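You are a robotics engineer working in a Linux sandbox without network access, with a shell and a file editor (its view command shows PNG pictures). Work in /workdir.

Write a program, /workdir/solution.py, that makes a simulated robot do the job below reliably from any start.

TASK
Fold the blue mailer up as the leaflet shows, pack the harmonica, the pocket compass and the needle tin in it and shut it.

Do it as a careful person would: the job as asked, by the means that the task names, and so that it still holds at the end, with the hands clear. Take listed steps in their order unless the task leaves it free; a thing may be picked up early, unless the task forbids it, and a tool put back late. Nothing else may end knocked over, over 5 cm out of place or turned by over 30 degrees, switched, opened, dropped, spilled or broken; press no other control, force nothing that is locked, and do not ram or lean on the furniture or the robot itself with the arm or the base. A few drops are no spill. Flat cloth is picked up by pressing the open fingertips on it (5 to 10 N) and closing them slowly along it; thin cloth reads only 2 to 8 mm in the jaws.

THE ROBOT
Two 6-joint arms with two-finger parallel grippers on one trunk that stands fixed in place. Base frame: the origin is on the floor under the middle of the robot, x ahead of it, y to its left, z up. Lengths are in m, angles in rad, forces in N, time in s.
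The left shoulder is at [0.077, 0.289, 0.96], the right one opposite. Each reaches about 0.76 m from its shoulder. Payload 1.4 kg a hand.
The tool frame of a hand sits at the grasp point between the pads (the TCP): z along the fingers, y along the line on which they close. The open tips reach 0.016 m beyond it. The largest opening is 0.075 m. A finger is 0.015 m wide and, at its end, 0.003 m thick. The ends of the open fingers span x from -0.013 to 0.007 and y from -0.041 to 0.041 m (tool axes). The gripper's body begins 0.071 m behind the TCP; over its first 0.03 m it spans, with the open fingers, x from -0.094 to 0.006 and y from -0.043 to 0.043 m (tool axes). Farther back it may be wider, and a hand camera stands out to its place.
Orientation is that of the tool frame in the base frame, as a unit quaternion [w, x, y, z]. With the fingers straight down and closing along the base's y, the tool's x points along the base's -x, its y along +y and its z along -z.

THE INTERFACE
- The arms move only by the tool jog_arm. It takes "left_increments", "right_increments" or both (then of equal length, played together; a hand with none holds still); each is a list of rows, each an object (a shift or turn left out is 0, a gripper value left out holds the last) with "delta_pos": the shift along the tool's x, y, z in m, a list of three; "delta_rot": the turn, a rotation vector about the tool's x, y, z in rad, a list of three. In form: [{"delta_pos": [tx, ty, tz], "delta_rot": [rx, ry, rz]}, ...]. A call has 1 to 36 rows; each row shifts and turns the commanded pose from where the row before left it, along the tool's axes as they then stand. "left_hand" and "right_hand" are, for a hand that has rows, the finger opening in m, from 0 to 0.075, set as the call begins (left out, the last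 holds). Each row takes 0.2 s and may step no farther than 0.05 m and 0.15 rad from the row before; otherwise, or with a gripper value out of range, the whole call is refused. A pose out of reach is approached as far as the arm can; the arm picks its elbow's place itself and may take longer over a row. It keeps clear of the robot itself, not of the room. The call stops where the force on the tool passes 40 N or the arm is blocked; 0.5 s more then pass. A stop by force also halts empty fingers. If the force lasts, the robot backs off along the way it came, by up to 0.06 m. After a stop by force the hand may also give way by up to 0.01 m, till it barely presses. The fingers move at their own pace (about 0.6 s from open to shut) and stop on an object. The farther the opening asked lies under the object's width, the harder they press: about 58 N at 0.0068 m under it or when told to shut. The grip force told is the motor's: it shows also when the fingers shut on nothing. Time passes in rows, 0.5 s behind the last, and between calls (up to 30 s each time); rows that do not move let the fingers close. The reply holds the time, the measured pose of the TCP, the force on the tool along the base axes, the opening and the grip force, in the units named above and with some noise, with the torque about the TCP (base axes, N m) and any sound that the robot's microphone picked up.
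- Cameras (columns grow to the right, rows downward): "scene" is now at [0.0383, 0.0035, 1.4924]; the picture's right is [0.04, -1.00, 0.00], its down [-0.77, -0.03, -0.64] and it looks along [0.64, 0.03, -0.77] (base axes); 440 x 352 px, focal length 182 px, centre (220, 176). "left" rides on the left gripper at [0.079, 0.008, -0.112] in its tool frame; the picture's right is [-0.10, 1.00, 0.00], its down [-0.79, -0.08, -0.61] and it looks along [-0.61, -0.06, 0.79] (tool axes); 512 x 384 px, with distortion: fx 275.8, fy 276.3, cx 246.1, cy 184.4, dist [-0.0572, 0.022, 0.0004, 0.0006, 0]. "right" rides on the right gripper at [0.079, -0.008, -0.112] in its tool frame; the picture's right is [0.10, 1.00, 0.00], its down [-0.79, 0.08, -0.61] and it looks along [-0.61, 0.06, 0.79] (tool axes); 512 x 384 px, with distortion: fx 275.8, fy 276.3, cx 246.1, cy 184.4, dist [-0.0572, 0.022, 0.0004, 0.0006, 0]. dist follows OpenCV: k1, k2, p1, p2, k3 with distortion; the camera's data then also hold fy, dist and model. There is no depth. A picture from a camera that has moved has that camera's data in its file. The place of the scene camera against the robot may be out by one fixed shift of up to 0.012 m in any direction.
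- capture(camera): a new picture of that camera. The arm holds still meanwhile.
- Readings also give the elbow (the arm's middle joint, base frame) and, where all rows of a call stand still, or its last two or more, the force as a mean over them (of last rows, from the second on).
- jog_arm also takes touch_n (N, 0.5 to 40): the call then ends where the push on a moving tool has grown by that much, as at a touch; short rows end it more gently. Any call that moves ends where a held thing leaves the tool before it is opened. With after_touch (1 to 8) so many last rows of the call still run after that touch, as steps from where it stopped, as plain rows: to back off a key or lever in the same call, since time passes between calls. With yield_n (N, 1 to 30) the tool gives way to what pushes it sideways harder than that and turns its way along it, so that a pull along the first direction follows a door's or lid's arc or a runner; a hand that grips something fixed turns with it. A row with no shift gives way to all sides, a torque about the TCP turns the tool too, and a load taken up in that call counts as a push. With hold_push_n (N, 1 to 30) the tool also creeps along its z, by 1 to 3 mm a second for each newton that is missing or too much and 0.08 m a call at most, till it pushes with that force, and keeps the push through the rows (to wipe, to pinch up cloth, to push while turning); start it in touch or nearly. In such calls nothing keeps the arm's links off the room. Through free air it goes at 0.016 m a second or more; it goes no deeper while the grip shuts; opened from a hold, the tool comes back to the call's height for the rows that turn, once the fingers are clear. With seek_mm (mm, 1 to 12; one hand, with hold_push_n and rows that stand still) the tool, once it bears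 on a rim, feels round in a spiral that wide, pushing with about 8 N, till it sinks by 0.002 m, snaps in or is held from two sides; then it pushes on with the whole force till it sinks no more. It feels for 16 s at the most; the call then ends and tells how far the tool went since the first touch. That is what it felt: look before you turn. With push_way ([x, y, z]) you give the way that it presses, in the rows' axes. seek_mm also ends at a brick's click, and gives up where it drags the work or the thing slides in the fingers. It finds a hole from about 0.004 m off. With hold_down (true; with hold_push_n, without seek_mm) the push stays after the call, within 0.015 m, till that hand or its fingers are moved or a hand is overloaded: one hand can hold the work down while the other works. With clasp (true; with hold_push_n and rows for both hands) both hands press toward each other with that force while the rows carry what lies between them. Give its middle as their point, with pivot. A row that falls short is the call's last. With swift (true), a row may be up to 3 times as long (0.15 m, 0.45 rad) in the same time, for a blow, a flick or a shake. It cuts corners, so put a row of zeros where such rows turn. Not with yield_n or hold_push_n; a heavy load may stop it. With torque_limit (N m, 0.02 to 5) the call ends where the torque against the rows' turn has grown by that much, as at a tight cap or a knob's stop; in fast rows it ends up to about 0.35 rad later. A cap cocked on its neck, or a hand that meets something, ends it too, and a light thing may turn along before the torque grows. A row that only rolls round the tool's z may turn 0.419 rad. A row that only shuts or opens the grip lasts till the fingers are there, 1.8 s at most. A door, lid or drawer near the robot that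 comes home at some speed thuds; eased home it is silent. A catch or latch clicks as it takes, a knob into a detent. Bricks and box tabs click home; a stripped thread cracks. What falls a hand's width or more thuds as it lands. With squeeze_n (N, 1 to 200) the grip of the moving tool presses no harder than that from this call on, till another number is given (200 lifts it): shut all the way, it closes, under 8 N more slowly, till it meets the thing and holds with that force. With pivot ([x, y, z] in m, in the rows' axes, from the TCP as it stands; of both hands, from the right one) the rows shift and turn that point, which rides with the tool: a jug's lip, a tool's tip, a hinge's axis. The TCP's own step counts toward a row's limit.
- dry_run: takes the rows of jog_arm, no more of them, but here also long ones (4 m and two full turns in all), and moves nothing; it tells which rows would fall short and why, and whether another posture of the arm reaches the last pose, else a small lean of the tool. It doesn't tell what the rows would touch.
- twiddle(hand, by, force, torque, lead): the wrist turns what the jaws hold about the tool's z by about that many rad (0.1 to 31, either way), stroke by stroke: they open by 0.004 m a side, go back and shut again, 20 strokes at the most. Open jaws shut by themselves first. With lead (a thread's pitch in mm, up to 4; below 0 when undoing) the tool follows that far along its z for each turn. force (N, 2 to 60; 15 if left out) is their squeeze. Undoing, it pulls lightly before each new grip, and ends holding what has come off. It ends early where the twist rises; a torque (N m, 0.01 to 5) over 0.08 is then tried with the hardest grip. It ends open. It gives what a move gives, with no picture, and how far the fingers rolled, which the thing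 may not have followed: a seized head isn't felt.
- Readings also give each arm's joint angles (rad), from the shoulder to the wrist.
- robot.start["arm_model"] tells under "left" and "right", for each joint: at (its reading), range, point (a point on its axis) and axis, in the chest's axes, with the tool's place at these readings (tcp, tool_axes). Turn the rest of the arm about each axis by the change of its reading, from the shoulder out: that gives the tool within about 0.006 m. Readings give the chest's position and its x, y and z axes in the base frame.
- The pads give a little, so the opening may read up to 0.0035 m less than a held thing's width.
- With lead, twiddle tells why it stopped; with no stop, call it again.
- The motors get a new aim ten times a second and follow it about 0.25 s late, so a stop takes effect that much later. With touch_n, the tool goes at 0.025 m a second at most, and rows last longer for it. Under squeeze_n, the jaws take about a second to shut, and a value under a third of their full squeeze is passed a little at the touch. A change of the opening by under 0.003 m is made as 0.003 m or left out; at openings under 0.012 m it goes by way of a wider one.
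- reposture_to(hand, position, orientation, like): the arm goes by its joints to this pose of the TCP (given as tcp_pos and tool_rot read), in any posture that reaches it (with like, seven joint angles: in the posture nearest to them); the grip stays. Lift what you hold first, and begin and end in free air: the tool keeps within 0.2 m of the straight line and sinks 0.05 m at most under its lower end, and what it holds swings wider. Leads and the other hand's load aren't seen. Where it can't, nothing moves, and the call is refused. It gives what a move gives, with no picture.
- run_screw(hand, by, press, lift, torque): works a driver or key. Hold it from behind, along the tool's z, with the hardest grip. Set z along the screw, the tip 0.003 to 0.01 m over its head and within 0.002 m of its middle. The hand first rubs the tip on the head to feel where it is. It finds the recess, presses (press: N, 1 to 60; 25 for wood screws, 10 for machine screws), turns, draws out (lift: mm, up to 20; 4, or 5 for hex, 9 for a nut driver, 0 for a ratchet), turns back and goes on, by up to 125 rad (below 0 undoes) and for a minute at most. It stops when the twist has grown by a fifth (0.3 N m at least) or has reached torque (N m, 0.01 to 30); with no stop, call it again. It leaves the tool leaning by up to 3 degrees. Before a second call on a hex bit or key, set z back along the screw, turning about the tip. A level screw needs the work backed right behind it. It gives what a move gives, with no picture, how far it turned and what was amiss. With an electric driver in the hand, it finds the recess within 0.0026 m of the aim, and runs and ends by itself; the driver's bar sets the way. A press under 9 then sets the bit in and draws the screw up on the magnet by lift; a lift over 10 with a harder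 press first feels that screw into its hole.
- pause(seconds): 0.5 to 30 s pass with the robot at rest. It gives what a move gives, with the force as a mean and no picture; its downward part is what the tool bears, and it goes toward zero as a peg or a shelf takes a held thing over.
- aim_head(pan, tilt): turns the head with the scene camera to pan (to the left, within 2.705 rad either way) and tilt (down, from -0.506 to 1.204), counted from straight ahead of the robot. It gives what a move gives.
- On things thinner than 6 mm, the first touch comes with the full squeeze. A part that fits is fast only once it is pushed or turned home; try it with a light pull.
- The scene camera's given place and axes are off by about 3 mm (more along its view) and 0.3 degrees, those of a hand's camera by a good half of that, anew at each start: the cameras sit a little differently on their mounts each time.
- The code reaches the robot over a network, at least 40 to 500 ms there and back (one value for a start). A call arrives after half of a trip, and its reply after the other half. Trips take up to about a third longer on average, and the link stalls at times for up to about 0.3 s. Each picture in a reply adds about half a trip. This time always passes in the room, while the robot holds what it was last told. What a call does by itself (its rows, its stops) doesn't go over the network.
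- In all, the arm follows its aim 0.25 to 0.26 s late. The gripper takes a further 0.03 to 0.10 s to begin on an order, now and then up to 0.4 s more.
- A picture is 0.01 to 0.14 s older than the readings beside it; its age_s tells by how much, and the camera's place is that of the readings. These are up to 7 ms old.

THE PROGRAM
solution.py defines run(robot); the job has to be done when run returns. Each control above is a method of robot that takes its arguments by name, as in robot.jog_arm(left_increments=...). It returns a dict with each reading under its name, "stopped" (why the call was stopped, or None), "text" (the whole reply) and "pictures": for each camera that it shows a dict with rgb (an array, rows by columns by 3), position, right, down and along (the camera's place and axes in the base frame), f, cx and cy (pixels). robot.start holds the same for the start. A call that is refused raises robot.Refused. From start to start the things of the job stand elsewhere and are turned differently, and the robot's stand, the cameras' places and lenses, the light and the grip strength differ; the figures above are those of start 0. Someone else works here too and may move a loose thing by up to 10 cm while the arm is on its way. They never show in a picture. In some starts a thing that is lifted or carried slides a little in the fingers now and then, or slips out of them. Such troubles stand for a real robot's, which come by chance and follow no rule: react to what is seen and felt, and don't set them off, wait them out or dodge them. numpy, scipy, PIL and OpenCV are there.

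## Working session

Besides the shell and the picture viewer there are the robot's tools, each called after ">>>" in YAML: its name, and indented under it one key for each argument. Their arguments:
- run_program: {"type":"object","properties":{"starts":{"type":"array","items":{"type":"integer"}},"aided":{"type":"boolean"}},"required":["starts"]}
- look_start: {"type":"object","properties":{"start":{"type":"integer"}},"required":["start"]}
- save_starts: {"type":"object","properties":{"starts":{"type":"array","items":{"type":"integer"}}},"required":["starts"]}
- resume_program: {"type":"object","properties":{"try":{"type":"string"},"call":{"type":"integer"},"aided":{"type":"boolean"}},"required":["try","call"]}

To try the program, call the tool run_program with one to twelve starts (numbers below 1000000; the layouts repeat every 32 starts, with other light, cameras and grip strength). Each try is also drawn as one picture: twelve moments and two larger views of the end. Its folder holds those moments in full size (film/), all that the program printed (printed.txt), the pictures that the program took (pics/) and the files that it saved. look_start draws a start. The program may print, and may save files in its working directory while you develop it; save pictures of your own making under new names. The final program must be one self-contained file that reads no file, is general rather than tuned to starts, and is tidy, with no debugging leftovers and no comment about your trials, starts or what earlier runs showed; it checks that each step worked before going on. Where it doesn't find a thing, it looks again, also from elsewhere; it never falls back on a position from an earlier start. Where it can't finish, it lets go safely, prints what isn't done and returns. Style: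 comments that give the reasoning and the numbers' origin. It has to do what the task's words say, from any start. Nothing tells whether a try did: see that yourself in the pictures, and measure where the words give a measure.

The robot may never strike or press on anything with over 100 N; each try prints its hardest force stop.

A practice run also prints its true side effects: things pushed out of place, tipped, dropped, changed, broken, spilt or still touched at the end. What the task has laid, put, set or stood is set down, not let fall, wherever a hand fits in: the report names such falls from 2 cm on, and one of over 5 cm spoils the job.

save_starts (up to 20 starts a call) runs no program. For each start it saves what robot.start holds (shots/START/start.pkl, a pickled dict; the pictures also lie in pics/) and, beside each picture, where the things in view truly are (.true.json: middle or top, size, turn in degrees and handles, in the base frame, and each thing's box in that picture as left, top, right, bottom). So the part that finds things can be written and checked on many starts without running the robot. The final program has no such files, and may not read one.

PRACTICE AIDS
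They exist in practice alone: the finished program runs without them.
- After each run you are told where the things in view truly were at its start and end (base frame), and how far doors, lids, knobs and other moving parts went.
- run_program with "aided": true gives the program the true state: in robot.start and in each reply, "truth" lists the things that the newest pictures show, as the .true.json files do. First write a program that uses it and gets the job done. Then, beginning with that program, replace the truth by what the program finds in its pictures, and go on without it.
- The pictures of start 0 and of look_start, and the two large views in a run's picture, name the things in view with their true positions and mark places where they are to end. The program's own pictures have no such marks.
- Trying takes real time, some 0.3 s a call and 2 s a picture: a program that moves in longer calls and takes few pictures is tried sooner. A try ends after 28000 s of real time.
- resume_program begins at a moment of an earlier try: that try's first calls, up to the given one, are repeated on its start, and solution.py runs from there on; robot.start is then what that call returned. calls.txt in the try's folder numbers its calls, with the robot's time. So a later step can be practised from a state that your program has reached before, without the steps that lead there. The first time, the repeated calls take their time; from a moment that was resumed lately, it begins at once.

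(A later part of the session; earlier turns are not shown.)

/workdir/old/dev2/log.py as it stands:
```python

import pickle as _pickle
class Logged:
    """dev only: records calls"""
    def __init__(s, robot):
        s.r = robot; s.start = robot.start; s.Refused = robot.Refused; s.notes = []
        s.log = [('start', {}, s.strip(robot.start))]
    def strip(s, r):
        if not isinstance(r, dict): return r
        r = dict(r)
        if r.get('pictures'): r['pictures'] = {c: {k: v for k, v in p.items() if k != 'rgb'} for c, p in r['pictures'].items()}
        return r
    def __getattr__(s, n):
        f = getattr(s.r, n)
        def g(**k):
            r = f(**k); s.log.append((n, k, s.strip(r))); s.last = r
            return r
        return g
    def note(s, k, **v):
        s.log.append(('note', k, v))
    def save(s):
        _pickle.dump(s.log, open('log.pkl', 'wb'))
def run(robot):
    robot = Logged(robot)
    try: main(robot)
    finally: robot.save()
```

```bash
cd /workdir && cat dev/m_job.py
```

```text
FLEX = 0.2 * MM


class Job:
    def __init__(self, robot):
        self.robot = robot
        self.body = Body(robot)
        self.left, self.right = self.arms = self.body.arms
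        self.eyes = {arm.hand: Camera(robot.start, arm.hand, arm) for arm in self.arms}
        self.head = Camera(robot.start, 'scene')
        self.box = None

    def look(self, arm=None):
        camera = self.eyes[arm.hand] if arm else self.head
        return View(camera, self.robot.capture(camera=camera.name)['pictures'][camera.name])

    def aside(self, *arms):
        self.body.follow(*(Way(arm).swing(np.array([0.30, 0.36 * arm.side, 0.97]), rot_z(-15 * arm.side) @ DOWN) for arm in arms))

    def survey(self):
        body = self.body
        self.aside(*self.arms)
        body.settle(*self.arms)
        self.robot.aim_head(pan=0.0, tilt=1.05)
        views = [self.look()]
        box, share = search_flat(views[0], (0.43, 0.0), 0.3, np.arange(-180, 180, 4))
        prior = box.folded({})
        for reach in (4, 3, 2):
            mark_edges(views[0], box, reach)
            fit(box, views, doubts_of(0.02, 5), prior, reach / 4, slack=0)
        middle = box.point((45, 0, 0))
        for arm in self.arms:
            for x, y, z, yaw, pitch, lean in [(0.32, 0.14, 0.93, -35, 0, 0), (0.26, 0.05, 0.88, -15, 10, 0), (0.30, 0.0, 0.90, 0, 20, 25),
                                              (0.42, 0.16, 0.90, -80, 10, 0), (0.50, 0.14, 0.90, -110, 0, -20), (0.40, 0.14, 0.84, -90, 45, 0),
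                                              (0.36, 0.20, 0.84, -60, 25, 0), (0.36, 0.0, 0.84, 0, 10, 45), (0.30, -0.05, 0.95, 20, 10, 30)]:
                rot = rot_x(-lean * arm.side) @ rot_z(yaw * arm.side) @ rot_y(-pitch) @ DOWN
                pos = np.array([x + (middle[0] - 0.47) / 2, y * arm.side + middle[1] / 2, z])
                try:
                    way = Way(arm).swing(pos, rot)
                except Trouble as e:
                    print(e)
                    continue
                body.follow(way)
                body.settle(arm, within=3 * MM, rounds=1)
                views.append(self.look(arm))
                align(views[-1], box)
            self.aside(arm)
        calibrate(box, views)
        for arm in self.arms:
            tie_fingertips([view for view in views if view.camera.arm is arm])
        self.box = box
        return views

    # ---- looking at the mailer

    def measure(self, *arms, shift=4 * MM, yaw=2.0, creases=None, fold=0.5, reach=(8, 5, 3)):
        """Fit the mailer anew to pictures by these hands (None: the head)."""
        views, prior = [self.look(arm) for arm in arms], self.box.folded({})
        for pixels in reach:
            for view in views:
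                mark_edges(view, self.box, pixels if view.camera.arm else max(2, pixels // 2))
            doubts = fit(self.box, views, doubts_of(shift, yaw, fold, creases), prior, pixels / 4)
        self.views = views
        return doubts

    def hand(self, arm, lean=0.0, pitch=0.0, spin=0.0):
        """A hand's orientation, square to the mailer: its wrist leans to its own side and pitches toward the robot."""
        square = (self.box.yaw + 45) % 90 - 45
        return rot_z(square) @ rot_x(-lean * arm.side) @ rot_y(-pitch) @ rot_z(-spin * arm.side) @ DOWN

    def outreach(self, arm, point):
        """Fingers down with the camera toward the arm's foot, pitched as far as the reach needs."""
        away = point[:2] - arm.chain.point[0, :2]
        pitch = np.interp(np.linalg.norm(away), (0.40, 0.63), (5, 42))
        return rot_z(np.arctan2(away[1], away[0]) / DEG) @ rot_y(-pitch) @ DOWN

    # ---- sliding the flat blank

    def slide(self, goal):
        """One stroke: a fingertip of each hand presses on the blank and both carry it to the goal."""
        box, body = self.box, self.body
        stages = [Mailer(*(np.array([box.x, box.y, box.yaw]) * (1 - s) + s * np.array([goal.x, goal.y, goal.yaw])))
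                  for s in np.linspace(0, 1, 5)]
        spots = np.array([(u, v, CARD) for u in range(-100, 251, 10) for v in range(-200, 201, 10)
                          if abs(v) <= (200 if abs(u) <= 30 else 110 if abs(u) <= 80 else 60)])
        tracks = np.array([stage.point(spots) for stage in stages])
        paths = {}
        for arm in self.arms:
            cost = np.linalg.norm(tracks[..., :2] - (0.40, 0.17 * arm.side), axis=2).max(0)
            cost += 5 * np.maximum(0.35 - tracks[..., 0].min(0), 0)
            paths[arm] = tracks[:, cost.argmin()]
        tip = (4, 0, 14)
        body.follow(*(Way(arm, tip).swing(path[0] + 0.05 * UP, self.outreach(arm, path[0])).by(-0.042 * UP, speed=0.012)
                      for arm, path in paths.items()), openings=dict.fromkeys(self.arms, 0.0))
        body.follow(*(Way(arm, tip).to(path[0], speed=0.004).to(push=-7 * UP, rows=2) for arm, path in paths.items()))
        ways = [Way(arm, tip) for arm in paths]
        rows = int(max(np.linalg.norm(path[1] - path[0]) for path in paths.values()) / 0.008) + 1
        for way, path in zip(ways, paths.values()):
            way.to(push=-7 * UP + 4 * unit(path[1] - path[0]), rows=2)
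            for before, point in zip(path, path[1:]):
                way.to(point, self.outreach(way.arm, point), push=-7 * UP + 4 * unit(point - before), rows=rows)
        body.follow(*ways)
        for arm in self.arms: show(arm, 'slid')
        lags = [arm.lag()[:3] * (1, 1, 0) for arm in self.arms]
        ways = [Way(arm, tip) for arm in self.arms]
        body.follow(*(way.by(-lag, push=-7 * UP, rows=2).to(push=np.zeros(3), rows=2).by(0.05 * UP, speed=0.012) for way, lag in zip(ways, lags)))
        self.box = goal

    def find_flat(self):
        view = self.look()
        self.box, share = search_flat(view, (self.box.x, self.box.y), 0.1, self.box.yaw + np.arange(-30, 31, 3))
        self.measure(None, shift=0.02, yaw=5, fold=0)

    # ---- folding

    def hold(self, arm, spot, panel='floor', lean=35, pitch=10, force=22, brace=5, via=None):
        """Press the shut fingers on a panel that lies on the table, braced against the other hand's push."""
        point = self.box.point((*spot, CARD), panel)
        rot, tip = self.hand(arm, lean, pitch), (5, 3 * arm.side, 14)
        self.body.follow(Way(arm, tip).swing(point + (0.1 * UP if via is None else via), rot).to(point + 0.012 * UP, speed=0.02), openings={arm: 0})
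        self.body.settle(arm, within=2 * MM, rounds=2)
        ahead = -arm.side * self.hand(arm)[:, 1]
        self.body.follow(Way(arm, tip).to(point, speed=0.005).to(push=-force * UP + brace * ahead, rows=4))

    def unhold(self, arm):
        lag = arm.lag()[:3] * (1, 1, 0)
        self.body.follow(Way(arm, arm.tip / MM).by(-lag, push=np.zeros(3), rows=3).by(0.1 * UP, speed=0.02))

    def arc(self, arm, tip, stations, chunk=3, extra=0.0):
        """Follow stations (point, orientation, way of yielding, push), making up for the lag after every few."""
        for first in range(0, len(stations), chunk):
            way = Way(arm, tip)
            for point, rot, normal, push in stations[first:first + chunk]:
                way.to(point, rot, push=push + extra * normal)
            self.body.follow(way)
            lag = arm.lag()[:3]
            self.trace.append((lag @ normal / MM, extra))
            if np.linalg.norm(lag) > 0.022:
                return None
            extra += arm.lacking(normal)[0]
        return extra

    def lift(self, arm, name, spot, angle, moment, pitch=0.0, end_on=12.0, spring=21):
        """Raise a flat panel: a pad presses end-on against its cut edge and carries it up by friction."""
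        body, panel = self.body, PANELS[name]
        gap, lean = 30, 8
        tip = (1, gap / 2 * arm.side, 14)
        spot = np.array([*spot, 0.0])
        radius = (spot - panel.hinge) @ panel.outward * MM
        body.follow(Way(arm, tip).swing(self.box.point(spot + 10 * panel.outward + 70 * UP, name), self.hand(arm, lean, pitch)),
                    openings={arm: gap * MM})
        body.settle(arm, within=3 * MM, rounds=1)
        self.measure(arm, shift=8 * MM, yaw=3)
        box, rot = self.box, self.hand(arm, lean, pitch)
        outward = box.way(panel.outward, name)
        start = box.point(spot, name)
        body.follow(Way(arm, tip).to(start + 0.007 * (outward + UP), rot, speed=0.015))
        body.settle(arm, within=2 * MM, rounds=2)
        body.follow(Way(arm, tip).to(start + 0.005 * outward, push=-3 * UP, speed=0.004)
                    .to(start, push=-3 * UP - 5 * outward, rows=3).to(push=-3 * UP - end_on * outward, rows=3).to(push=-end_on * outward, rows=2))
        brief(arm, 'on edge', box)

        def station(fold, share):
            bent = box.folded({name: fold})
            along, normal = bent.way(panel.outward, name), bent.way(UP, name)
            return bent.point(spot, name), rot, normal, normal * share * moment / radius - end_on * along

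        self.trace = []
        extra = self.arc(arm, tip, [station(fold, min(1, fold / spring)) for fold in np.arange(2, angle + 1, 2)])
        self.look(arm)
        brief(arm, 'lifted', box, short(name)); print(np.array(self.trace).T)
        # Back down along the elastic part, so that the flap doesn't snap.
        if extra is not None:
            self.arc(arm, tip, [station(angle - spring * s, 1 - s) for s in np.linspace(0.2, 1, 5)], 5)
        self.box = box.folded({name: angle - spring})
        along = self.box.way(panel.outward, name)
        body.follow(Way(arm, tip).to(push=np.zeros(3), rows=3).by(0.025 * along, speed=0.01).by(0.03 * UP, speed=0.02))

    def grip_of(self, arm, box, name, spot, pitch=0.0):
        """The pose of a hand that takes a panel by its faces from its free edge."""
        along, normal = -box.way(PANELS[name].outward, name), box.way(UP, name)
        across = cross(normal, along)
        normal, across = (normal, across) if across[0] < 0 else (-normal, -across)
        return box.point((*spot, CARD / 2), name), np.array([across, normal, along]).T @ rot_y(-pitch)

    def scoop(self, arm, name, spot, pitch, opening=0.026, least=36):
        """Take a low flap by its faces: the lower finger goes under its edge and lifts it into line with the jaws."""
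        body, box, tip = self.body, self.box, (0, 0, 14)
        raised = box.folded({name: max(box.folds[name], least)})
        pos, rot = self.grip_of(arm, raised, name, spot, pitch)
        outward = box.folded({name: 0}).way(PANELS[name].outward, name)
        under = box.point((*spot, 0), name) + 0.006 * outward
        under[2] = max(TABLE + 0.007, under[2] - 0.008)
        under += opening / 2 * raised.way(UP, name)
        body.follow(Way(arm, tip).swing(under + 0.04 * outward + 0.05 * UP, rot).to(under + 0.03 * outward, speed=0.012), openings={arm: opening})
        body.settle(arm, within=2 * MM, rounds=2)
        body.follow(Way(arm, tip).to(under, speed=0.006).to(pos, speed=0.005))
        body.settle(arm, within=1.5 * MM, rounds=2)
        self.look(arm)
        self.close_on(arm, raised, name)

    def close_on(self, arm, box, name, first=0.008):
        self.body.rest(arm, opening=first)
        self.body.rest(arm, rows=3, opening=0)
        pos, rot = arm.pose(arm.q_aim, np.array([0, 0, 14]) * MM)
        self.box = box
        self.held = name, box.local(pos, name), box.frame(name)[0].T @ rot

    def carry(self, arm, states, pivot, push=lambda box: np.zeros(3)):
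        """Take the pinched panel through these states of the mailer; the push acts at a pivot on that panel."""
        name, spot, rot = self.held
        way = Way(arm, rot.T @ (np.array(pivot) - spot) + (0, 0, 14))
        for box in states:
            way.to(box.point(pivot, name), box.frame(name)[0] @ rot, push=push(box))
        self.body.follow(way)
        self.box = states[-1]

    def bend(self, arm, angle, moment, back=21):
        """Fold the pinched panel about its crease, which is pressed on the table."""
        name = self.held[0]
        panel, box = PANELS[name], self.box
        axis, start = box.way(panel.axis, name), box.folds[name]
        pivot = panel.hinge + panel.axis * ((self.held[1] - panel.hinge) @ panel.axis)
        self.carry(arm, [box.folded({name: a}) for a in np.linspace(start, angle, int(abs(angle - start) / 4) + 2)], pivot,
                   lambda b: np.r_[-6 * UP, axis * moment * min(1, (b.folds[name] - start + 10) / 21)])
        show(arm, 'bent', box)
        self.body.catch_up(arm, np.r_[0, 0, 0, axis], most=0.6)
        self.look(arm); show(arm, 'bent ' + ang(short(name)), box)
        self.carry(arm, [box.folded({name: angle - a}) for a in np.linspace(0, back, 6)], pivot,
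                   lambda b: np.r_[-6 * UP, axis * moment * (1 - (angle - b.folds[name]) / back)])

    def let_go(self, arm, opening=0.03):
        body = self.body
        body.follow(Way(arm, arm.tip / MM).by(-arm.lag()[:3], push=np.zeros(6), rows=2))
        body.rest(arm, rows=2, opening=opening)
        way = Way(arm)
        body.follow(way.by(-0.05 * way.rot[:, 2], speed=0.015))

    def steer(self, arm, tip, stations, most, chunk=2, extra=None, watch=None):
        """Follow stations (point, orientation, push, ways of yielding). After every few, add the push that is
        lacking along each of these ways, up to the most given for it."""
        extra = np.zeros(len(most)) if extra is None else extra
        for first in range(0, len(stations), chunk):
            way = Way(arm, tip)
            for point, rot, push, ways in stations[first:first + chunk]:
                push = six(push) + extra @ [six(way) for way in ways]
                way.to(point + FLEX * push[:3], rot, push=push)
            self.body.follow(way)
            if watch: watch(first + chunk - 1)
            extra = np.clip(extra + 0.8 * arm.lacking(*ways), -np.array(most), most)
        return extra

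    def tilt_up(self, arm, name, spot, angle, pitch=8, seconds=0, watch=None, height=None, under_way=None):
        """Slide one finger's pad under a flap whose edge is off the table, and raise it."""
        box, body, gap = self.box, self.body, 40
        tip = (3, gap / 2 * arm.side, 16)
        outward = box.folded({name: 0}).way(PANELS[name].outward, name)
        under = box.point((*spot, 0), name) + 0.008 * outward
        under[2] = max(TABLE + 0.004, under[2] - 0.008) if height is None else TABLE + height
        body.follow(Way(arm, tip).swing(under + 0.035 * outward + 0.05 * UP, self.hand(arm, 53, pitch))
                    .to(under + 0.025 * outward, speed=0.012), openings={arm: gap * MM})
        body.settle(arm, within=1.5 * MM, rounds=2)
        body.follow(Way(arm, tip).to(under, speed=0.005))
        if under_way:
            under_way()

        def station(fold):
            bent = box.folded({name: fold})
            normal, along = bent.way(UP, name), bent.way(PANELS[name].outward, name)
            return bent.point((*spot, 0), name), self.hand(arm, np.interp(fold, (0, 120), (53, 38)), pitch), 3 * normal, [normal, along]

        folds = np.r_[np.arange(box.folds[name], angle, 4), [angle] * 6]
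        extra = self.steer(arm, tip, [station(fold) for fold in folds], (9, 2.5), watch=watch)
        if seconds:
            self.robot.pause(seconds=seconds)
        self.steer(arm, tip, [station(fold) for fold in np.arange(angle, 0.65 * angle, -5)], (9, 2.5), extra=extra)
        body.follow(Way(arm, tip).to(station(0.4 * angle)[0] + 0.01 * outward, push=np.zeros(6), speed=0.008).by(0.035 * outward, speed=0.01))

    def push_wall(self, arm, name, v, angle, radius=48, seconds=15, lean=35, watch=None):
        """Push a wall that stands at 40 degrees or more past upright with the shut fingertips."""
        box, body, tip, panel = self.box, self.body, (3, -2 * arm.side, 16), PANELS[name]
        spot = (panel.hinge + radius * panel.outward)[0], v, 0
        outward, rest = box.way(panel.outward), box.folds[name]

        def station(fold):
            bent = box.folded({name: fold})
            push = bent.way(UP, name) * np.clip((fold - rest) / 4, 0, 4)
            return bent.point(spot, name), self.hand(arm, np.interp(fold, (70, 120), (56, lean)), 10), push, [bent.way(UP, name), bent.way(panel.outward, name)]

        start, rot = station(rest - 25)[:2]
        far = 0.17 if name == 'back wall' else 0.05
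        body.follow(Way(arm, tip).to(start + (far + 0.03) * outward + 0.02 * UP, rot, speed=0.02), openings={arm: 0})
        body.follow(Way(arm, tip).to(start + far * outward, speed=0.02).to(start, speed=0.01))
        extra = self.steer(arm, tip, [station(fold) for fold in np.r_[np.arange(rest - 20, angle, 5), [angle] * 6]], (9, 2.5), watch=watch)
        self.robot.pause(seconds=seconds)
        if watch: watch(0);watch(0)
        self.steer(arm, tip, [station(fold) for fold in np.arange(angle, 95, -5)], (9, 2.5), extra=extra)
        body.follow(Way(arm, tip).to(station(70)[0] + 0.03 * outward, push=np.zeros(6), speed=0.008))

    def pinch_front(self, arm, v=45, lean=30):
        """Take the standing front wall from above, the hand leaning away along it."""
        body, tip, name = self.body, (0, 0, 14), 'front wall'
        upright = self.box.folded({name: 90})
        rot = rot_z(upright.yaw) @ rot_x(-lean * arm.side) @ rot_z(-90 * arm.side) @ DOWN
        pos = upright.point((-90, v * arm.side, CARD / 2), name)
        body.follow(Way(arm, tip).swing(pos - 0.075 * rot[:, 2], rot), openings={arm: 0.036})
        body.settle(arm, within=2 * MM, rounds=2)
        body.follow(Way(arm, tip).to(pos, speed=0.012))
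        body.settle(arm, within=1.5 * MM, rounds=2)
        self.close_on(arm, upright, name)

    def move_to(self, arm, goal):
        box = self.box
        start, end = (np.array([m.x, m.y, m.yaw]) for m in (box, goal))
        count = int(max(abs(end - start)[2] / 3, np.linalg.norm((end - start)[:2]) / 0.01)) + 2
        self.carry(arm, [Mailer(*at, box.folds) for at in np.linspace(start, end, count)], self.held[1])
        self.body.settle(arm, within=1.5 * MM, rounds=3)

    def press_down(self, arm, force):
        self.body.follow(Way(arm, (0, 0, 14)).to(push=-force * UP, rows=3))

    def push_ear(self, arm, name, angle=145, seconds=12, watch=None):
        box, body, tip, panel = self.box, self.body, (1, 0, 11), PANELS[name]
        back = panel.parent == 'back wall'
        spot = 72 * (1 if back else -1), 123 * arm.side, -4

        def station(fold):
            bent = box.folded({name: fold})
            late = np.clip((fold - 90) / 50, 0, 1)
            rot = self.hand(arm, 52, 27 - (3 if back else 12) * late)
            normal = bent.way(UP, name)
            return bent.point(spot, name), rot, normal * np.clip(fold / 12, 0, 1.0), [normal, bent.way(panel.outward, name)]

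        start, rot = station(-20)[:2]
        outward = box.way(panel.outward)
        body.follow(Way(arm, tip).swing(start + 0.05 * outward + 0.04 * UP, rot).to(start, speed=0.012), openings={arm: 0})
        body.settle(arm, within=2 * MM, rounds=2)
        extra = self.steer(arm, tip, [station(fold) for fold in np.r_[np.arange(-14, angle, 6), [angle] * 6]], (5, 2.5), watch=watch)
        self.robot.pause(seconds=seconds)
        self.steer(arm, tip, [station(fold) for fold in np.arange(angle, 75, -7)], (5, 2.5), extra=extra)
        body.follow(Way(arm, tip).to(station(60)[0], push=np.zeros(6), speed=0.008).by(0.05 * outward + 0.03 * UP, speed=0.012))

    def roll_box(self, arm, angle):
        """Tip the pinched mailer about the edge of its floor on the holder's side."""
        name, spot, rot = self.held
        edge, spin = self.box.point((0, 88 * arm.side, 0)), turn(self.box.way((1, 0, 0)), -angle * arm.side * DEG)
        pos, rot = edge + spin @ (self.box.point(spot, name) - edge), spin @ self.box.frame(name)[0] @ rot
        self.body.follow(Way(arm, (0, 0, 14)).to(push=np.zeros(6), rows=2).to(pos + angle * MM * UP, rot, rows=4))
        self.body.settle(arm, within=1.5 * MM, rounds=2)

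    def roll_in(self, arm, watch=None):
        box, body, side, gap = self.box, self.body, arm.side, 50
        tip = (2, -side * gap / 2, 15)

        def station(v, w, lean, force, slope):
            normal = box.way((0, side * np.sin(slope * DEG), -np.cos(slope * DEG)))
            along = box.way((0, -side * np.cos(slope * DEG), -np.sin(slope * DEG)))
            return box.point((-5, side * v, w)), self.hand(arm, lean, 28), force * normal, [normal, along]

        keys = [(88.3 + 108 * np.cos(a * DEG), 108 * np.sin(a * DEG), 52, 1.5 * min(1, (a - 30) / 40), a - 180) for a in range(30, 91, 5)]
        keys += [(v, w, lean, 3, slope) for v, w, lean, slope in np.vstack([np.linspace(a, b, 5)[1:] for a, b in (
            ((88, 108, 52, -90), (70, 102, 50, -68)), ((70, 102, 50, -68), (55, 91, 45, -45)), ((55, 91, 45, -45), (47, 78, 34, -22)),
            ((47, 78, 34, -22), (44.7, 66, 25, 0)), ((44.7, 66, 25, 0), (42, 50, 15, 20)), ((42, 50, 15, 20), (40.5, 35, 6, 35)))])]
        stations = [station(*key) for key in keys]
        start, rot = stations[0][:2]
        body.follow(Way(arm, tip).to(start + box.way((0, 0.04 * side, 0.01)), rot, speed=0.015).to(start, speed=0.01), openings={arm: gap * MM})
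        body.settle(arm, within=2 * MM, rounds=2)
        self.steer(arm, tip, stations + stations[-1:] * 4, (9, 2.5), watch=watch)
        tip, rot = (2, 0, 15), self.hand(arm, 0, 28)
        body.follow(Way(arm, tip).to(box.point((-5, side * 72, 33)), rot, push=-2 * UP, rows=3), openings={arm: 0.036})
        body.follow(Way(arm, tip).to(box.point((-5, side * 82, 32)), rot, push=-1 * UP, rows=3), openings={arm: 0.022})
        body.heard = ''
        body.rest(arm, rows=3, opening=0)
        body.follow(Way(arm, tip).to(push=-13 * UP, rows=3))
        top = arm.pose()[0][2]
        for squeeze in (12, 8, 5):
            body.rest(arm, rows=3, opening=0, squeeze_n=squeeze)
            if watch: watch(squeeze);watch(squeeze)
            if top - arm.pose()[0][2] > 0.008:
                break
        body.follow(Way(arm, tip).by(-arm.lag()[:3], push=np.zeros(3), rows=3))
        body.rest(arm, rows=2, opening=0.03, squeeze_n=200)
        way = Way(arm)
        body.follow(way.by(-0.1 * way.rot[:, 2], speed=0.015))
        self.box = box.folded({arm.hand + name: 90 for name in (' outer wall', ' wall top', ' inner wall')})
        return 'click' in body.heard

    def pinch_side(self, arm, u=-5, pitch=28):
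        body, tip, box = self.body, (0, 0, 14), self.box
        pos, rot = box.point((u, 85 * arm.side, 32)), self.hand(arm, 0, pitch)
        body.follow(Way(arm, tip).swing(pos - 0.075 * rot[:, 2], rot), openings={arm: 0.04})
        body.settle(arm, within=2 * MM, rounds=2)
        body.follow(Way(arm, tip).to(pos, speed=0.012))
        body.settle(arm, within=1.5 * MM, rounds=2)
        self.close_on(arm, box, 'floor', 0.016)

    def pinch_ear(self, arm):
        """Take the folded back ear from above and bear down on it, which sets the back wall upright."""
        body, tip, name, box = self.body, (0, 0, 14), arm.hand + ' back ear', self.box
        upright = box.folded({'back wall': 90, name: 90})
        spot = np.array([82, 115 * arm.side, CARD / 2])
        rot = upright.frame(name)[0].T @ self.hand(arm, 0, 40)
        box = box.folded({name: 90})
        pos, rot = box.point(spot, name), box.frame(name)[0] @ rot
        body.follow(Way(arm, tip).swing(pos - 0.075 * rot[:, 2], rot), openings={arm: 0.036})
        body.settle(arm, within=2 * MM, rounds=2)
        body.follow(Way(arm, tip).to(pos, speed=0.012))
        body.settle(arm, within=1.5 * MM, rounds=2)
        self.close_on(arm, box, name)
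        self.carry(arm, [box.folded({'back wall': a}) for a in np.linspace(box.folds['back wall'], 90, 7)], self.held[1])
```

```bash
cd /workdir && cat dev/d_see.py dev/x_util.py dev/log.py
```

```text
class Camera:
    """A camera, and by what shift and turn (its own axes) it sits otherwise than it is told to."""

    def __init__(self, start, name, arm=None):
        self.name, self.arm = name, arm
        self.error = np.zeros(6)
        self.doubt = np.array([1.5 * MM] * 3 + [0.2 * DEG] * 3 if arm else [8 * MM] * 3 + [0.4 * DEG] * 3)
        if arm:
            pos, rot = View.told_pose(start['pictures'][name])
            self.mount = arm.read_rot.T @ (pos - arm.read_pos), arm.read_rot.T @ rot


class View:
    """A picture with its camera's pose."""

    def __init__(self, camera, picture):
        self.camera = camera
        self.rgb = np.asarray(picture['rgb'])
        self.size = np.array(self.rgb.shape[1::-1])
        self.focal = np.array([picture['f'], picture.get('fy', picture['f'])])
        self.centre = np.array([picture['cx'], picture['cy']])
        self.dist = picture.get('dist', np.zeros(5))
        red, _, blue = np.moveaxis(self.rgb.astype(np.float32), 2, 0)
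        self.blueness = (blue - red) / (blue + red + 20)   # card about +0.3, wood -0.3, the hands 0, in light or shade
        self.told = self.told_pose(picture)
        if camera.arm:
            rot = self.told[1] @ camera.mount[1].T
            self.q = camera.arm.angles(self.told[0] - rot @ camera.mount[0], rot, camera.arm.q)
        self.slack = np.zeros(6)   # play in the joints, different in each picture
        self.marks = None
        self.place()

    @staticmethod
    def told_pose(picture):
        axes = np.array([picture['right'], picture['down'], picture['along']]).T
        return np.array(picture['position']), Rotation.from_matrix(axes).as_matrix()

    def place(self):
        pos, rot = self.told
        if self.camera.arm:
            pos, rot = self.camera.arm.pose(self.q, self.camera.mount[0])
            rot = rot @ self.camera.mount[1]
        error = self.camera.error + self.slack
        self.pos, self.rot = pos + rot @ error[:3], rot @ rot_of(error[3:])

    def project(self, points):
        """Pixels of points in the base frame; those behind the lens or far outside land far outside."""
        local = (points - self.pos) @ self.rot
        depth = np.maximum(local[..., 2], 0.005)
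        x, y = local[..., 0] / depth, local[..., 1] / depth
        k1, k2, p1, p2, _ = self.dist
        r2 = np.minimum(x * x + y * y, 2.0)
        gain = 1 + k1 * r2 + k2 * r2 * r2
        xy = np.clip(x * y, -1, 1)
        bent = np.stack([x * gain + 2 * p1 * xy + p2 * (r2 + 2 * np.minimum(x * x, 2)),
                         y * gain + 2 * p2 * xy + p1 * (r2 + 2 * np.minimum(y * y, 2))], -1)
        return bent * self.focal + self.centre

    def from_above(self, image, middle, half, step, height, outside=0):
        """The image laid onto a level plane: rows run along x and columns along y, around a middle."""
        span = np.arange(-round(half / step), round(half / step) + 1) * step
        x, y = np.meshgrid(middle[0] + span, middle[1] + span, indexing='ij')
        pixels = self.project(np.stack([x, y, np.full_like(x, height)], -1)).astype(np.float32)
        return cv2.remap(image, pixels[..., 0], pixels[..., 1], cv2.INTER_LINEAR, borderValue=outside)

    def shadow(self, mailer):
        """The pixels that the mailer would cover."""
        mask = np.zeros(self.size[::-1], np.uint8)
        for name, panel in PANELS.items():
            ends = np.roll(panel.outline, -1, axis=0)
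            rim = np.concatenate([np.linspace(a, b, 4, endpoint=False) for a, b in zip(panel.outline, ends)])
            pixels = self.project(mailer.point(np.vstack([rim, rim + UP * CARD]), name))
            cv2.fillConvexPoly(mask, cv2.convexHull(np.round(np.clip(pixels, -3e3, 3e3) * 8).astype(np.int32)), 1, shift=3)
        return mask


def rim_points():
    """Points every 4 mm along the cut edges of the blank: panel, place, way along the edge, way outward."""
    rows = []
    for index, panel in enumerate(PANELS.values()):
        for a, b in zip(panel.outline, panel.outline[1:]):
            length, along = np.linalg.norm(b - a), unit(b - a)
            outward = cross(along, UP)
            outward *= np.sign(outward @ (a - panel.outline.mean(0)))
            if panel.parent and length > 9:
                rows += [np.r_[index, a + s * along, along, outward] for s in np.linspace(3, length - 3, int(length / 4))]
    rows = np.array(rows)
    return rows[:, 0].astype(int), rows[:, 1:4], rows[:, 4:7], rows[:, 7:]


RIM_PANEL, RIM_PLACE, RIM_ALONG, RIM_OUTWARD = rim_points()
RIM_MOVED = np.array([[carries(crease, name) for crease in CREASES] for name in PANELS])[RIM_PANEL]


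def rim_frames(mailer):
    rots, shifts = (np.array(part)[RIM_PANEL] for part in zip(*(mailer.frame(name) for name in PANELS)))
    return rots, shifts


def mark_edges(view, mailer, reach):
    """Find, within reach (px) of where the model puts it, each bit of the outline that stands out against wood."""
    rots, shifts = rim_frames(mailer)
    place, along, outward = (np.einsum('nij,nj->ni', rots, part) for part in (RIM_PLACE * MM, RIM_ALONG, RIM_OUTWARD))
    sight, face = view.pos - place - shifts, rots[:, :, 2]
    # Of the card's two faces, the outline belongs to the far one where the cut edge is seen, else to the near one.
    upper = ((sight * face).sum(1) > 0) != ((sight * outward).sum(1) > 0)
    flat = RIM_PLACE + UP * np.where(upper, CARD - 0.2, 0.2)[:, None]
    points = np.einsum('nij,nj->ni', rots, flat * MM) + shifts
    pixels = view.project(points)
    normals = unit(view.project(points + along * MM) - pixels + 1e-9)[:, ::-1] * [1, -1]
    beyond = view.project(points + (outward + face * np.where(upper, 1, -1)[:, None]) * MM) - pixels
    normals *= np.sign((normals * beyond).sum(1))[:, None]

    def sample(image, offsets, order):
        at = pixels[:, None] + offsets[None, :, None] * normals[:, None]
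        return map_coordinates(image, [at[..., 1], at[..., 0]], order=order, cval=0)

    free = (sample(view.shadow(mailer), np.array([2.5, 4.5]), 0) == 0).all(1) & ((points - view.pos) @ view.rot[:, 2] > 0.03)
    free &= (np.abs(pixels - view.size / 2) < view.size / 2 - 4).all(1)
    offsets = np.arange(-reach - 3, reach + 3.1, 0.5)
    blue = sample(view.blueness, offsets, 1)
    drop = np.where((blue[:, :-12] > 0.1) & (blue[:, 12:] < -0.08), blue[:, 4:-8] - blue[:, 8:-4], 0)
    best = (drop * np.exp(-0.5 * (offsets[6:-6] / reach) ** 2)).argmax(1)
    weight = np.where(np.abs(np.arange(drop.shape[1]) - best[:, None]) <= 3, np.maximum(drop, 0), 0)
    found = pixels + normals * ((weight @ offsets[6:-6]) / (weight.sum(1) + 1e-9))[:, None]
    seen = np.nonzero(free & (drop.max(1) > 0.12))[0]
    view.marks = seen, flat[seen], found[seen], normals[seen]


def fit(mailer, views, doubts, prior, spread, slack=1.0, calibrate=False, rounds=3):
    """Move and fold the mailer until its outline lies on the views' marks (robust Gauss-Newton).

    doubts: how far x, y, yaw and each crease may be from the prior. spread: the miss (px) at which a mark counts half.
    slack: a factor on the play allowed to each picture's pose. With calibrate, the joints' zeros and the cameras'
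    mounts are fitted too. Returns the doubts that remain."""
    def state(m):
        return np.array([m.x, m.y, m.yaw, *m.folds.values()])

    cameras = list(dict.fromkeys(view.camera for view in views)) if calibrate else []
    for _ in range(rounds):
        away, sigma = [state(mailer) - state(prior)], [doubts]
        for camera in cameras:
            away += [camera.error, camera.arm.error if camera.arm else np.zeros(12)]
            sigma += [camera.doubt, np.r_[[2 * DEG] * 6, 8 * MM, 8 * MM, 4 * MM, [0.6 * DEG] * 3]]
        away += [view.slack for view in views]
        sigma += [np.array([0.6 * MM] * 3 + [0.15 * DEG] * 3) * slack] * len(views)
        away, sigma = np.concatenate(away), np.concatenate(sigma) + 1e-9
        normal, pull = np.eye(len(away)), -away / sigma
        rots, shifts = rim_frames(mailer)
        axes = np.array([UP] + [mailer.way(PANELS[name].axis, name) for name in CREASES])
        pivots = np.array([mailer.point((0, 0, 0))] + [mailer.point(PANELS[name].hinge, name) for name in CREASES])
        for index, view in enumerate(views):
            seen, flat, found, normals = view.marks
            points = np.einsum('nij,nj->ni', rots[seen], flat * MM) + shifts[seen]
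            pixels = view.project(points)
            miss = ((found - pixels) * normals).sum(1)
            slope = np.stack([((view.project(points + 1e-5 * e) - pixels) * normals).sum(1) / 1e-5 for e in np.eye(3)], 1)

            def turning(axes, pivots):
                return cross(points, slope) @ axes.T - slope @ cross(axes, pivots).T

            jac = np.zeros((len(seen), len(away)))
            jac[:, :2] = slope[:, :2]
            jac[:, 2:len(doubts)] = turning(axes, pivots) * DEG
            jac[:, 3:len(doubts)] *= RIM_MOVED[seen]
            by_camera = -np.c_[slope @ view.rot, turning(view.rot.T, np.tile(view.pos, (3, 1)))]
            first = len(doubts) + 18 * len(cameras) + 6 * index
            jac[:, first:first + 6] = by_camera
            if calibrate:
                first, arm = len(doubts) + 18 * cameras.index(view.camera), view.camera.arm
                jac[:, first:first + 6] = by_camera
                if arm:
                    _, _, joints, joint_axes = arm.chain.links(view.q)
                    jac[:, first + 6:first + 18] = -np.c_[turning(joint_axes, joints), slope, turning(np.eye(3), joints[[0] * 3])]
            # Neighbouring marks share their errors, so each counts as if it were good to 1 px only.
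            weight = 1 / (1 + (miss / spread) ** 2)
            jac *= sigma
            normal += jac.T @ (jac * weight[:, None])
            pull += jac.T @ (weight * miss)
            view.miss = miss
        step = np.linalg.solve(normal, pull) * sigma
        mailer.x, mailer.y, mailer.yaw, *folds = state(mailer) + step[:len(doubts)]
        mailer.folds = dict(zip(CREASES, folds))
        rest = iter(step[len(doubts):].reshape(-1, 6))
        for camera in cameras:
            camera.error, error = camera.error + next(rest), np.r_[next(rest), next(rest)]
            if camera.arm:
                camera.arm.correct(camera.arm.error + error)
        for view in views:
            view.slack = view.slack + next(rest)
            view.place()
    return (np.sqrt(np.diag(np.linalg.inv(normal))) * sigma)[:len(doubts)]


def doubts_of(shift=0.0, yaw=0.0, fold=0.0, creases=None):
    return np.array([shift, shift, yaw] + [(creases or {}).get(name, fold) for name in CREASES])


def search_flat(view, middle, half, yaws):
    """The flat blank's best match in a view laid onto the table, and the share of it that is seen blue there."""
    step, size = 5 * MM, 56
    blue = view.from_above(np.clip(view.blueness / 0.2, -1, 1), middle, half + size * step, step, TABLE + 2 * MM)
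    best = None
    for yaw in yaws:
        shape = np.zeros((2 * size + 1,) * 2, np.uint8)
        for panel in PANELS.values():
            corners = (panel.outline * MM @ rot_z(yaw).T)[:, 1::-1] / step + size
            cv2.fillPoly(shape, [np.round(corners * 8).astype(np.int32)], 1, shift=3)
        pattern = 2 * shape.astype(np.float32) - cv2.dilate(shape, np.ones((7, 7), np.uint8))
        _, score, _, (column, row) = cv2.minMaxLoc(cv2.matchTemplate(blue, pattern, cv2.TM_CCORR))
        if best is None or score > best[0]:
            share = (blue[row:row + len(shape), column:column + len(shape)][shape > 0] > 0.5).mean()
            centre = np.array(middle) + (np.array([row, column]) - (len(blue) - len(shape)) / 2) * step
            best = score, Mailer(*centre, yaw), share
    return best[1:]


def align(view, mailer):
    """Mark the flat blank's outline in a view whose camera may be centimetres and degrees from where it is read."""
    seen, _ = search_flat(view, (mailer.x, mailer.y), 0.08, mailer.yaw + np.arange(-12, 13, 2))
    spin = rot_z(mailer.yaw - seen.yaw)
    pos = mailer.point((0, 0, 0)) + spin @ (view.pos - seen.point((0, 0, 0)))
    view.slack = np.r_[view.rot.T @ (pos - view.pos), vec_of(view.rot.T @ spin @ view.rot)]
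    view.place()
    for reach in (14, 9, 5, 3):
        mark_edges(view, mailer, reach)
        fit(mailer, [view], doubts_of(), mailer, reach / 4, slack=30)
    view.slack = np.zeros(6)
    view.place()


def calibrate(mailer, views):
    prior = mailer.folded({})
    for spread in (30, 8, 2):
        fit(mailer, views, doubts_of(0.02, 3), prior, spread, calibrate=True, rounds=2)
    for view in views:
        mark_edges(view, mailer, 3)
    fit(mailer, views, doubts_of(0.02, 3), prior, 0.6, calibrate=True)


def tie_fingertips(views):
    """Shift the arm's tool to where its own camera sees the two open fingertips.

    The fingers are the only thing that is grey in all the views, so the views' median shows them alone."""
    view, camera, arm = views[0], views[0].camera, views[0].camera.arm
    grey = cv2.resize(np.median([np.abs(v.blueness) for v in views], axis=0), None, fx=4, fy=4, interpolation=cv2.INTER_CUBIC)
    view.slack = np.zeros(6)
    view.place()
    pos, rot = arm.pose(view.q)
    corners = pos + np.array([(6, -39, 14), (6, 39, 14)]) * MM @ rot.T
    found = []
    for column, row in np.round(4 * view.project(corners)).astype(int):
        patch = grey[row - 48:row + 64, column - 48:column + 48]
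        _, parts = cv2.connectedComponents((patch < np.percentile(patch, (3, 70)).mean()).astype(np.uint8))
        rows, columns = np.nonzero(parts == np.bincount(parts[-1], parts[-1] > 0).argmax())
        apex = np.array([columns[rows < rows.min() + 8].mean() + column - 48, rows.min() + row - 48])
        found.append((apex - 1.5) / 4)
    slope = np.stack([(view.project(corners + MM * way) - view.project(corners)).ravel() for way in rot.T], 1)
    shift = np.linalg.lstsq(slope, (np.array(found) - view.project(corners)).ravel(), rcond=None)[0]
    if np.linalg.norm(shift) < 8:
        arm.chain.tcp = arm.chain.tcp + arm.chain.rot @ shift * MM
        camera.error[:3] -= camera.mount[1].T @ shift * MM

np.set_printoptions(precision=1,suppress=True,linewidth=200)
def C(a): return np.cos(a*DEG)
def S(a): return np.sin(a*DEG)
def show(arm,tag='',M=None):
    p,R=arm.pose(tip=arm.tip);Q=M.frame()[0].T if M else np.eye(3);lag=arm.lag()
    print(tag,arm.hand[0],'at',M.local(p) if M else p*1000,'lag',Q@lag[:3]*1000,Q@lag[3:]/DEG,'push',Q@arm.push[:3],'F',Q@arm.force,'gap %.1f'%(arm.gap*1000))
def short(k): return ''.join(w[0] for w in k.split())
def tfolds(): return {t['name'][12:]:t['now'] for t in ROBOT.truth.values() if 'now' in t and t['name'].startswith('blue mailer ')}
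def ang(*names):
    T={short(k):v for k,v in tfolds().items()}
    m=ROBOT.truth.get('blue mailer')
    return ' '.join('%s=%s'%(n,T.get(n)) for n in (names or T))+(' | %s %s %s'%(m['centre'],m['yaw'],m['tilt']) if m else '')
def tmailer(M):
    m=ROBOT.truth['blue mailer']
    y=(m['yaw']+90-M.yaw+90)%180-90+M.yaw
    return Mailer(m['centre'][0],m['centre'][1],y,{**M.folds,**tfolds()})
def overlay(view,M,name=None,k=2):
    im=cv2.resize(view.rgb[:,:,::-1].copy(),None,fx=k,fy=k,interpolation=cv2.INTER_CUBIC)
    for n,p in PANELS.items():
        e=np.roll(p.outline,-1,axis=0)
        rim=np.concatenate([np.linspace(a,b,6,endpoint=False) for a,b in zip(p.outline,e)])
        px=view.project(M.point(rim+UP*CARD/2,n))
        cv2.polylines(im,[np.round((np.clip(px,-3e3,3e3)+.5)*k*8-4).astype(np.int32)],True,(0,255,255),1,cv2.LINE_AA,3)
    if view.marks is not None:
        for p in view.marks[2]: cv2.circle(im,tuple(np.round((p+.5)*k*8-4).astype(int).tolist()),10,(0,0,255),-1,cv2.LINE_AA,3)
    if view.camera.arm: im=im[::-1,::-1].copy()
    if name: cv2.imwrite(name,im)
    return im
def stat(J,*n):
    T=tmailer(J.box);M=J.box
    print('   est %.1f %.1f %.1f'%(M.x*1e3,M.y*1e3,M.yaw),' '.join('%s=%.1f'%(short(k),v) for k,v in M.folds.items() if abs(v)>3),'\n   tru %.0f %.0f %.0f'%(T.x*1e3,T.y*1e3,T.yaw),' '.join('%s=%.1f'%(short(k),v) for k,v in T.folds.items() if abs(v)>1))
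def brief(arm,tag,M,*names):
    p,R=arm.pose(tip=arm.tip);Q=M.frame()[0].T
    print(tag,M.local(p),'F',Q@arm.force,' '.join('%s'%tfolds().get(n) for n in CREASES if short(n) in names))
def cheat(J,*arms):
    for a in arms: J.look(a)
    J.box=J.box.folded(tfolds())

def watcher(J,arm,names,every=2,cam=None):
    n=[0]
    def w(i):
        n[0]+=1
        if n[0]%every: return
        J.look(cam or arm);Q=J.box.frame()[0].T;p,_=arm.pose(tip=arm.tip)
        print(i,ang(*names).split('|')[0],'at',J.box.local(p).round().astype(int),'push',Q@arm.push[:3],'lag',(Q@arm.lag()[:3]*1e3).round().astype(int))
    return w
def between(box,names,*keys,step=5):
    out=[]
    for a,b in zip(keys,keys[1:]):
        a,b=np.array(a,float),np.array(b,float);n=max(1,int(np.ceil(np.abs(b-a).max()/step)))
        out+=[box.folded(dict(zip(names,a+(b-a)*s))) for s in np.arange(1,n+1)/n]
    return out

import pickle as _pickle, base64 as _b64, zlib as _zlib, traceback as _tb
class Logged:
    """dev only: counts calls"""
    def __init__(s, robot, n=0):
        s.r = robot; s.start = robot.start; s.Refused = robot.Refused; s.n = n; s.last = robot.start; s.truth = {}
    def __getattr__(s, n):
        if n.startswith('__'): raise AttributeError(n)
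        f = getattr(s.r, n)
        def g(**k):
            s.n += 1
            r = f(**k); s.last = r
            for t in r.get('truth', []): s.truth[t['name']] = t
            if 'left_ft_force' in r:
                import sys
                f_ = sys._getframe(1); who = []
                while f_ and len(who) < 12:
                    if f_.f_code.co_name not in ('send', 'follow', 'run', '<genexpr>'): who.append('%s:%d' % (f_.f_code.co_name, f_.f_lineno))
                    if f_.f_code.co_name in ('main', 'work'): break
                    f_ = f_.f_back
                with open('log.txt', 'a') as o:
                    o.write('%d %.1f %s%s L%s %.1f R%s %.1f %s\n' % (s.n, r['t'], 'l' * ('left_increments' in k), 'r' * ('right_increments' in k), np.round(r['left_ft_force']).astype(int), r['left_finger_gap'] * 1e3,
                            np.round(r['right_ft_force']).astype(int), r['right_finger_gap'] * 1e3, '<'.join(who[:3])))
            return r
        return g
def _dump(o):
    if isinstance(o, (Arm, Body, Camera, Mailer, Chain, Job)) or type(o).__name__ in ('Thing',):
        return o
class _P(_pickle.Pickler):
    def persistent_id(s, o):
        if isinstance(o, Logged): return 'robot'
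        if isinstance(o, type) and globals().get(o.__name__) is o and o.__module__ == __name__: return 'cls:' + o.__name__
class _U(_pickle.Unpickler):
    def persistent_load(s, k):
        return s.robot if k == 'robot' else globals()[k[4:]]
def checkpoint(job, name):
    import io
    job.body.reply = None
    f = io.BytesIO(); _P(f).dump(job)
    n = job.body.robot.n
    open('state_%s.txt' % name, 'w').write('%d %s' % (n, _b64.b64encode(_zlib.compress(f.getvalue())).decode()))
    print('== checkpoint', name, 'call', n, 't', job.body.robot.last.get('t'))
def run(robot):
    import io
    if RESUME:
        n, blob = RESUME.split()
        robot = Logged(robot, int(n))
        u = _U(io.BytesIO(_zlib.decompress(_b64.b64decode(blob)))); u.robot = robot
        job = u.load()
    else:
        robot = Logged(robot); job = Job(robot)
    global ROBOT; ROBOT = robot
    try: main(job)
    except Trouble: print(_tb.format_exc()[-900:])
```

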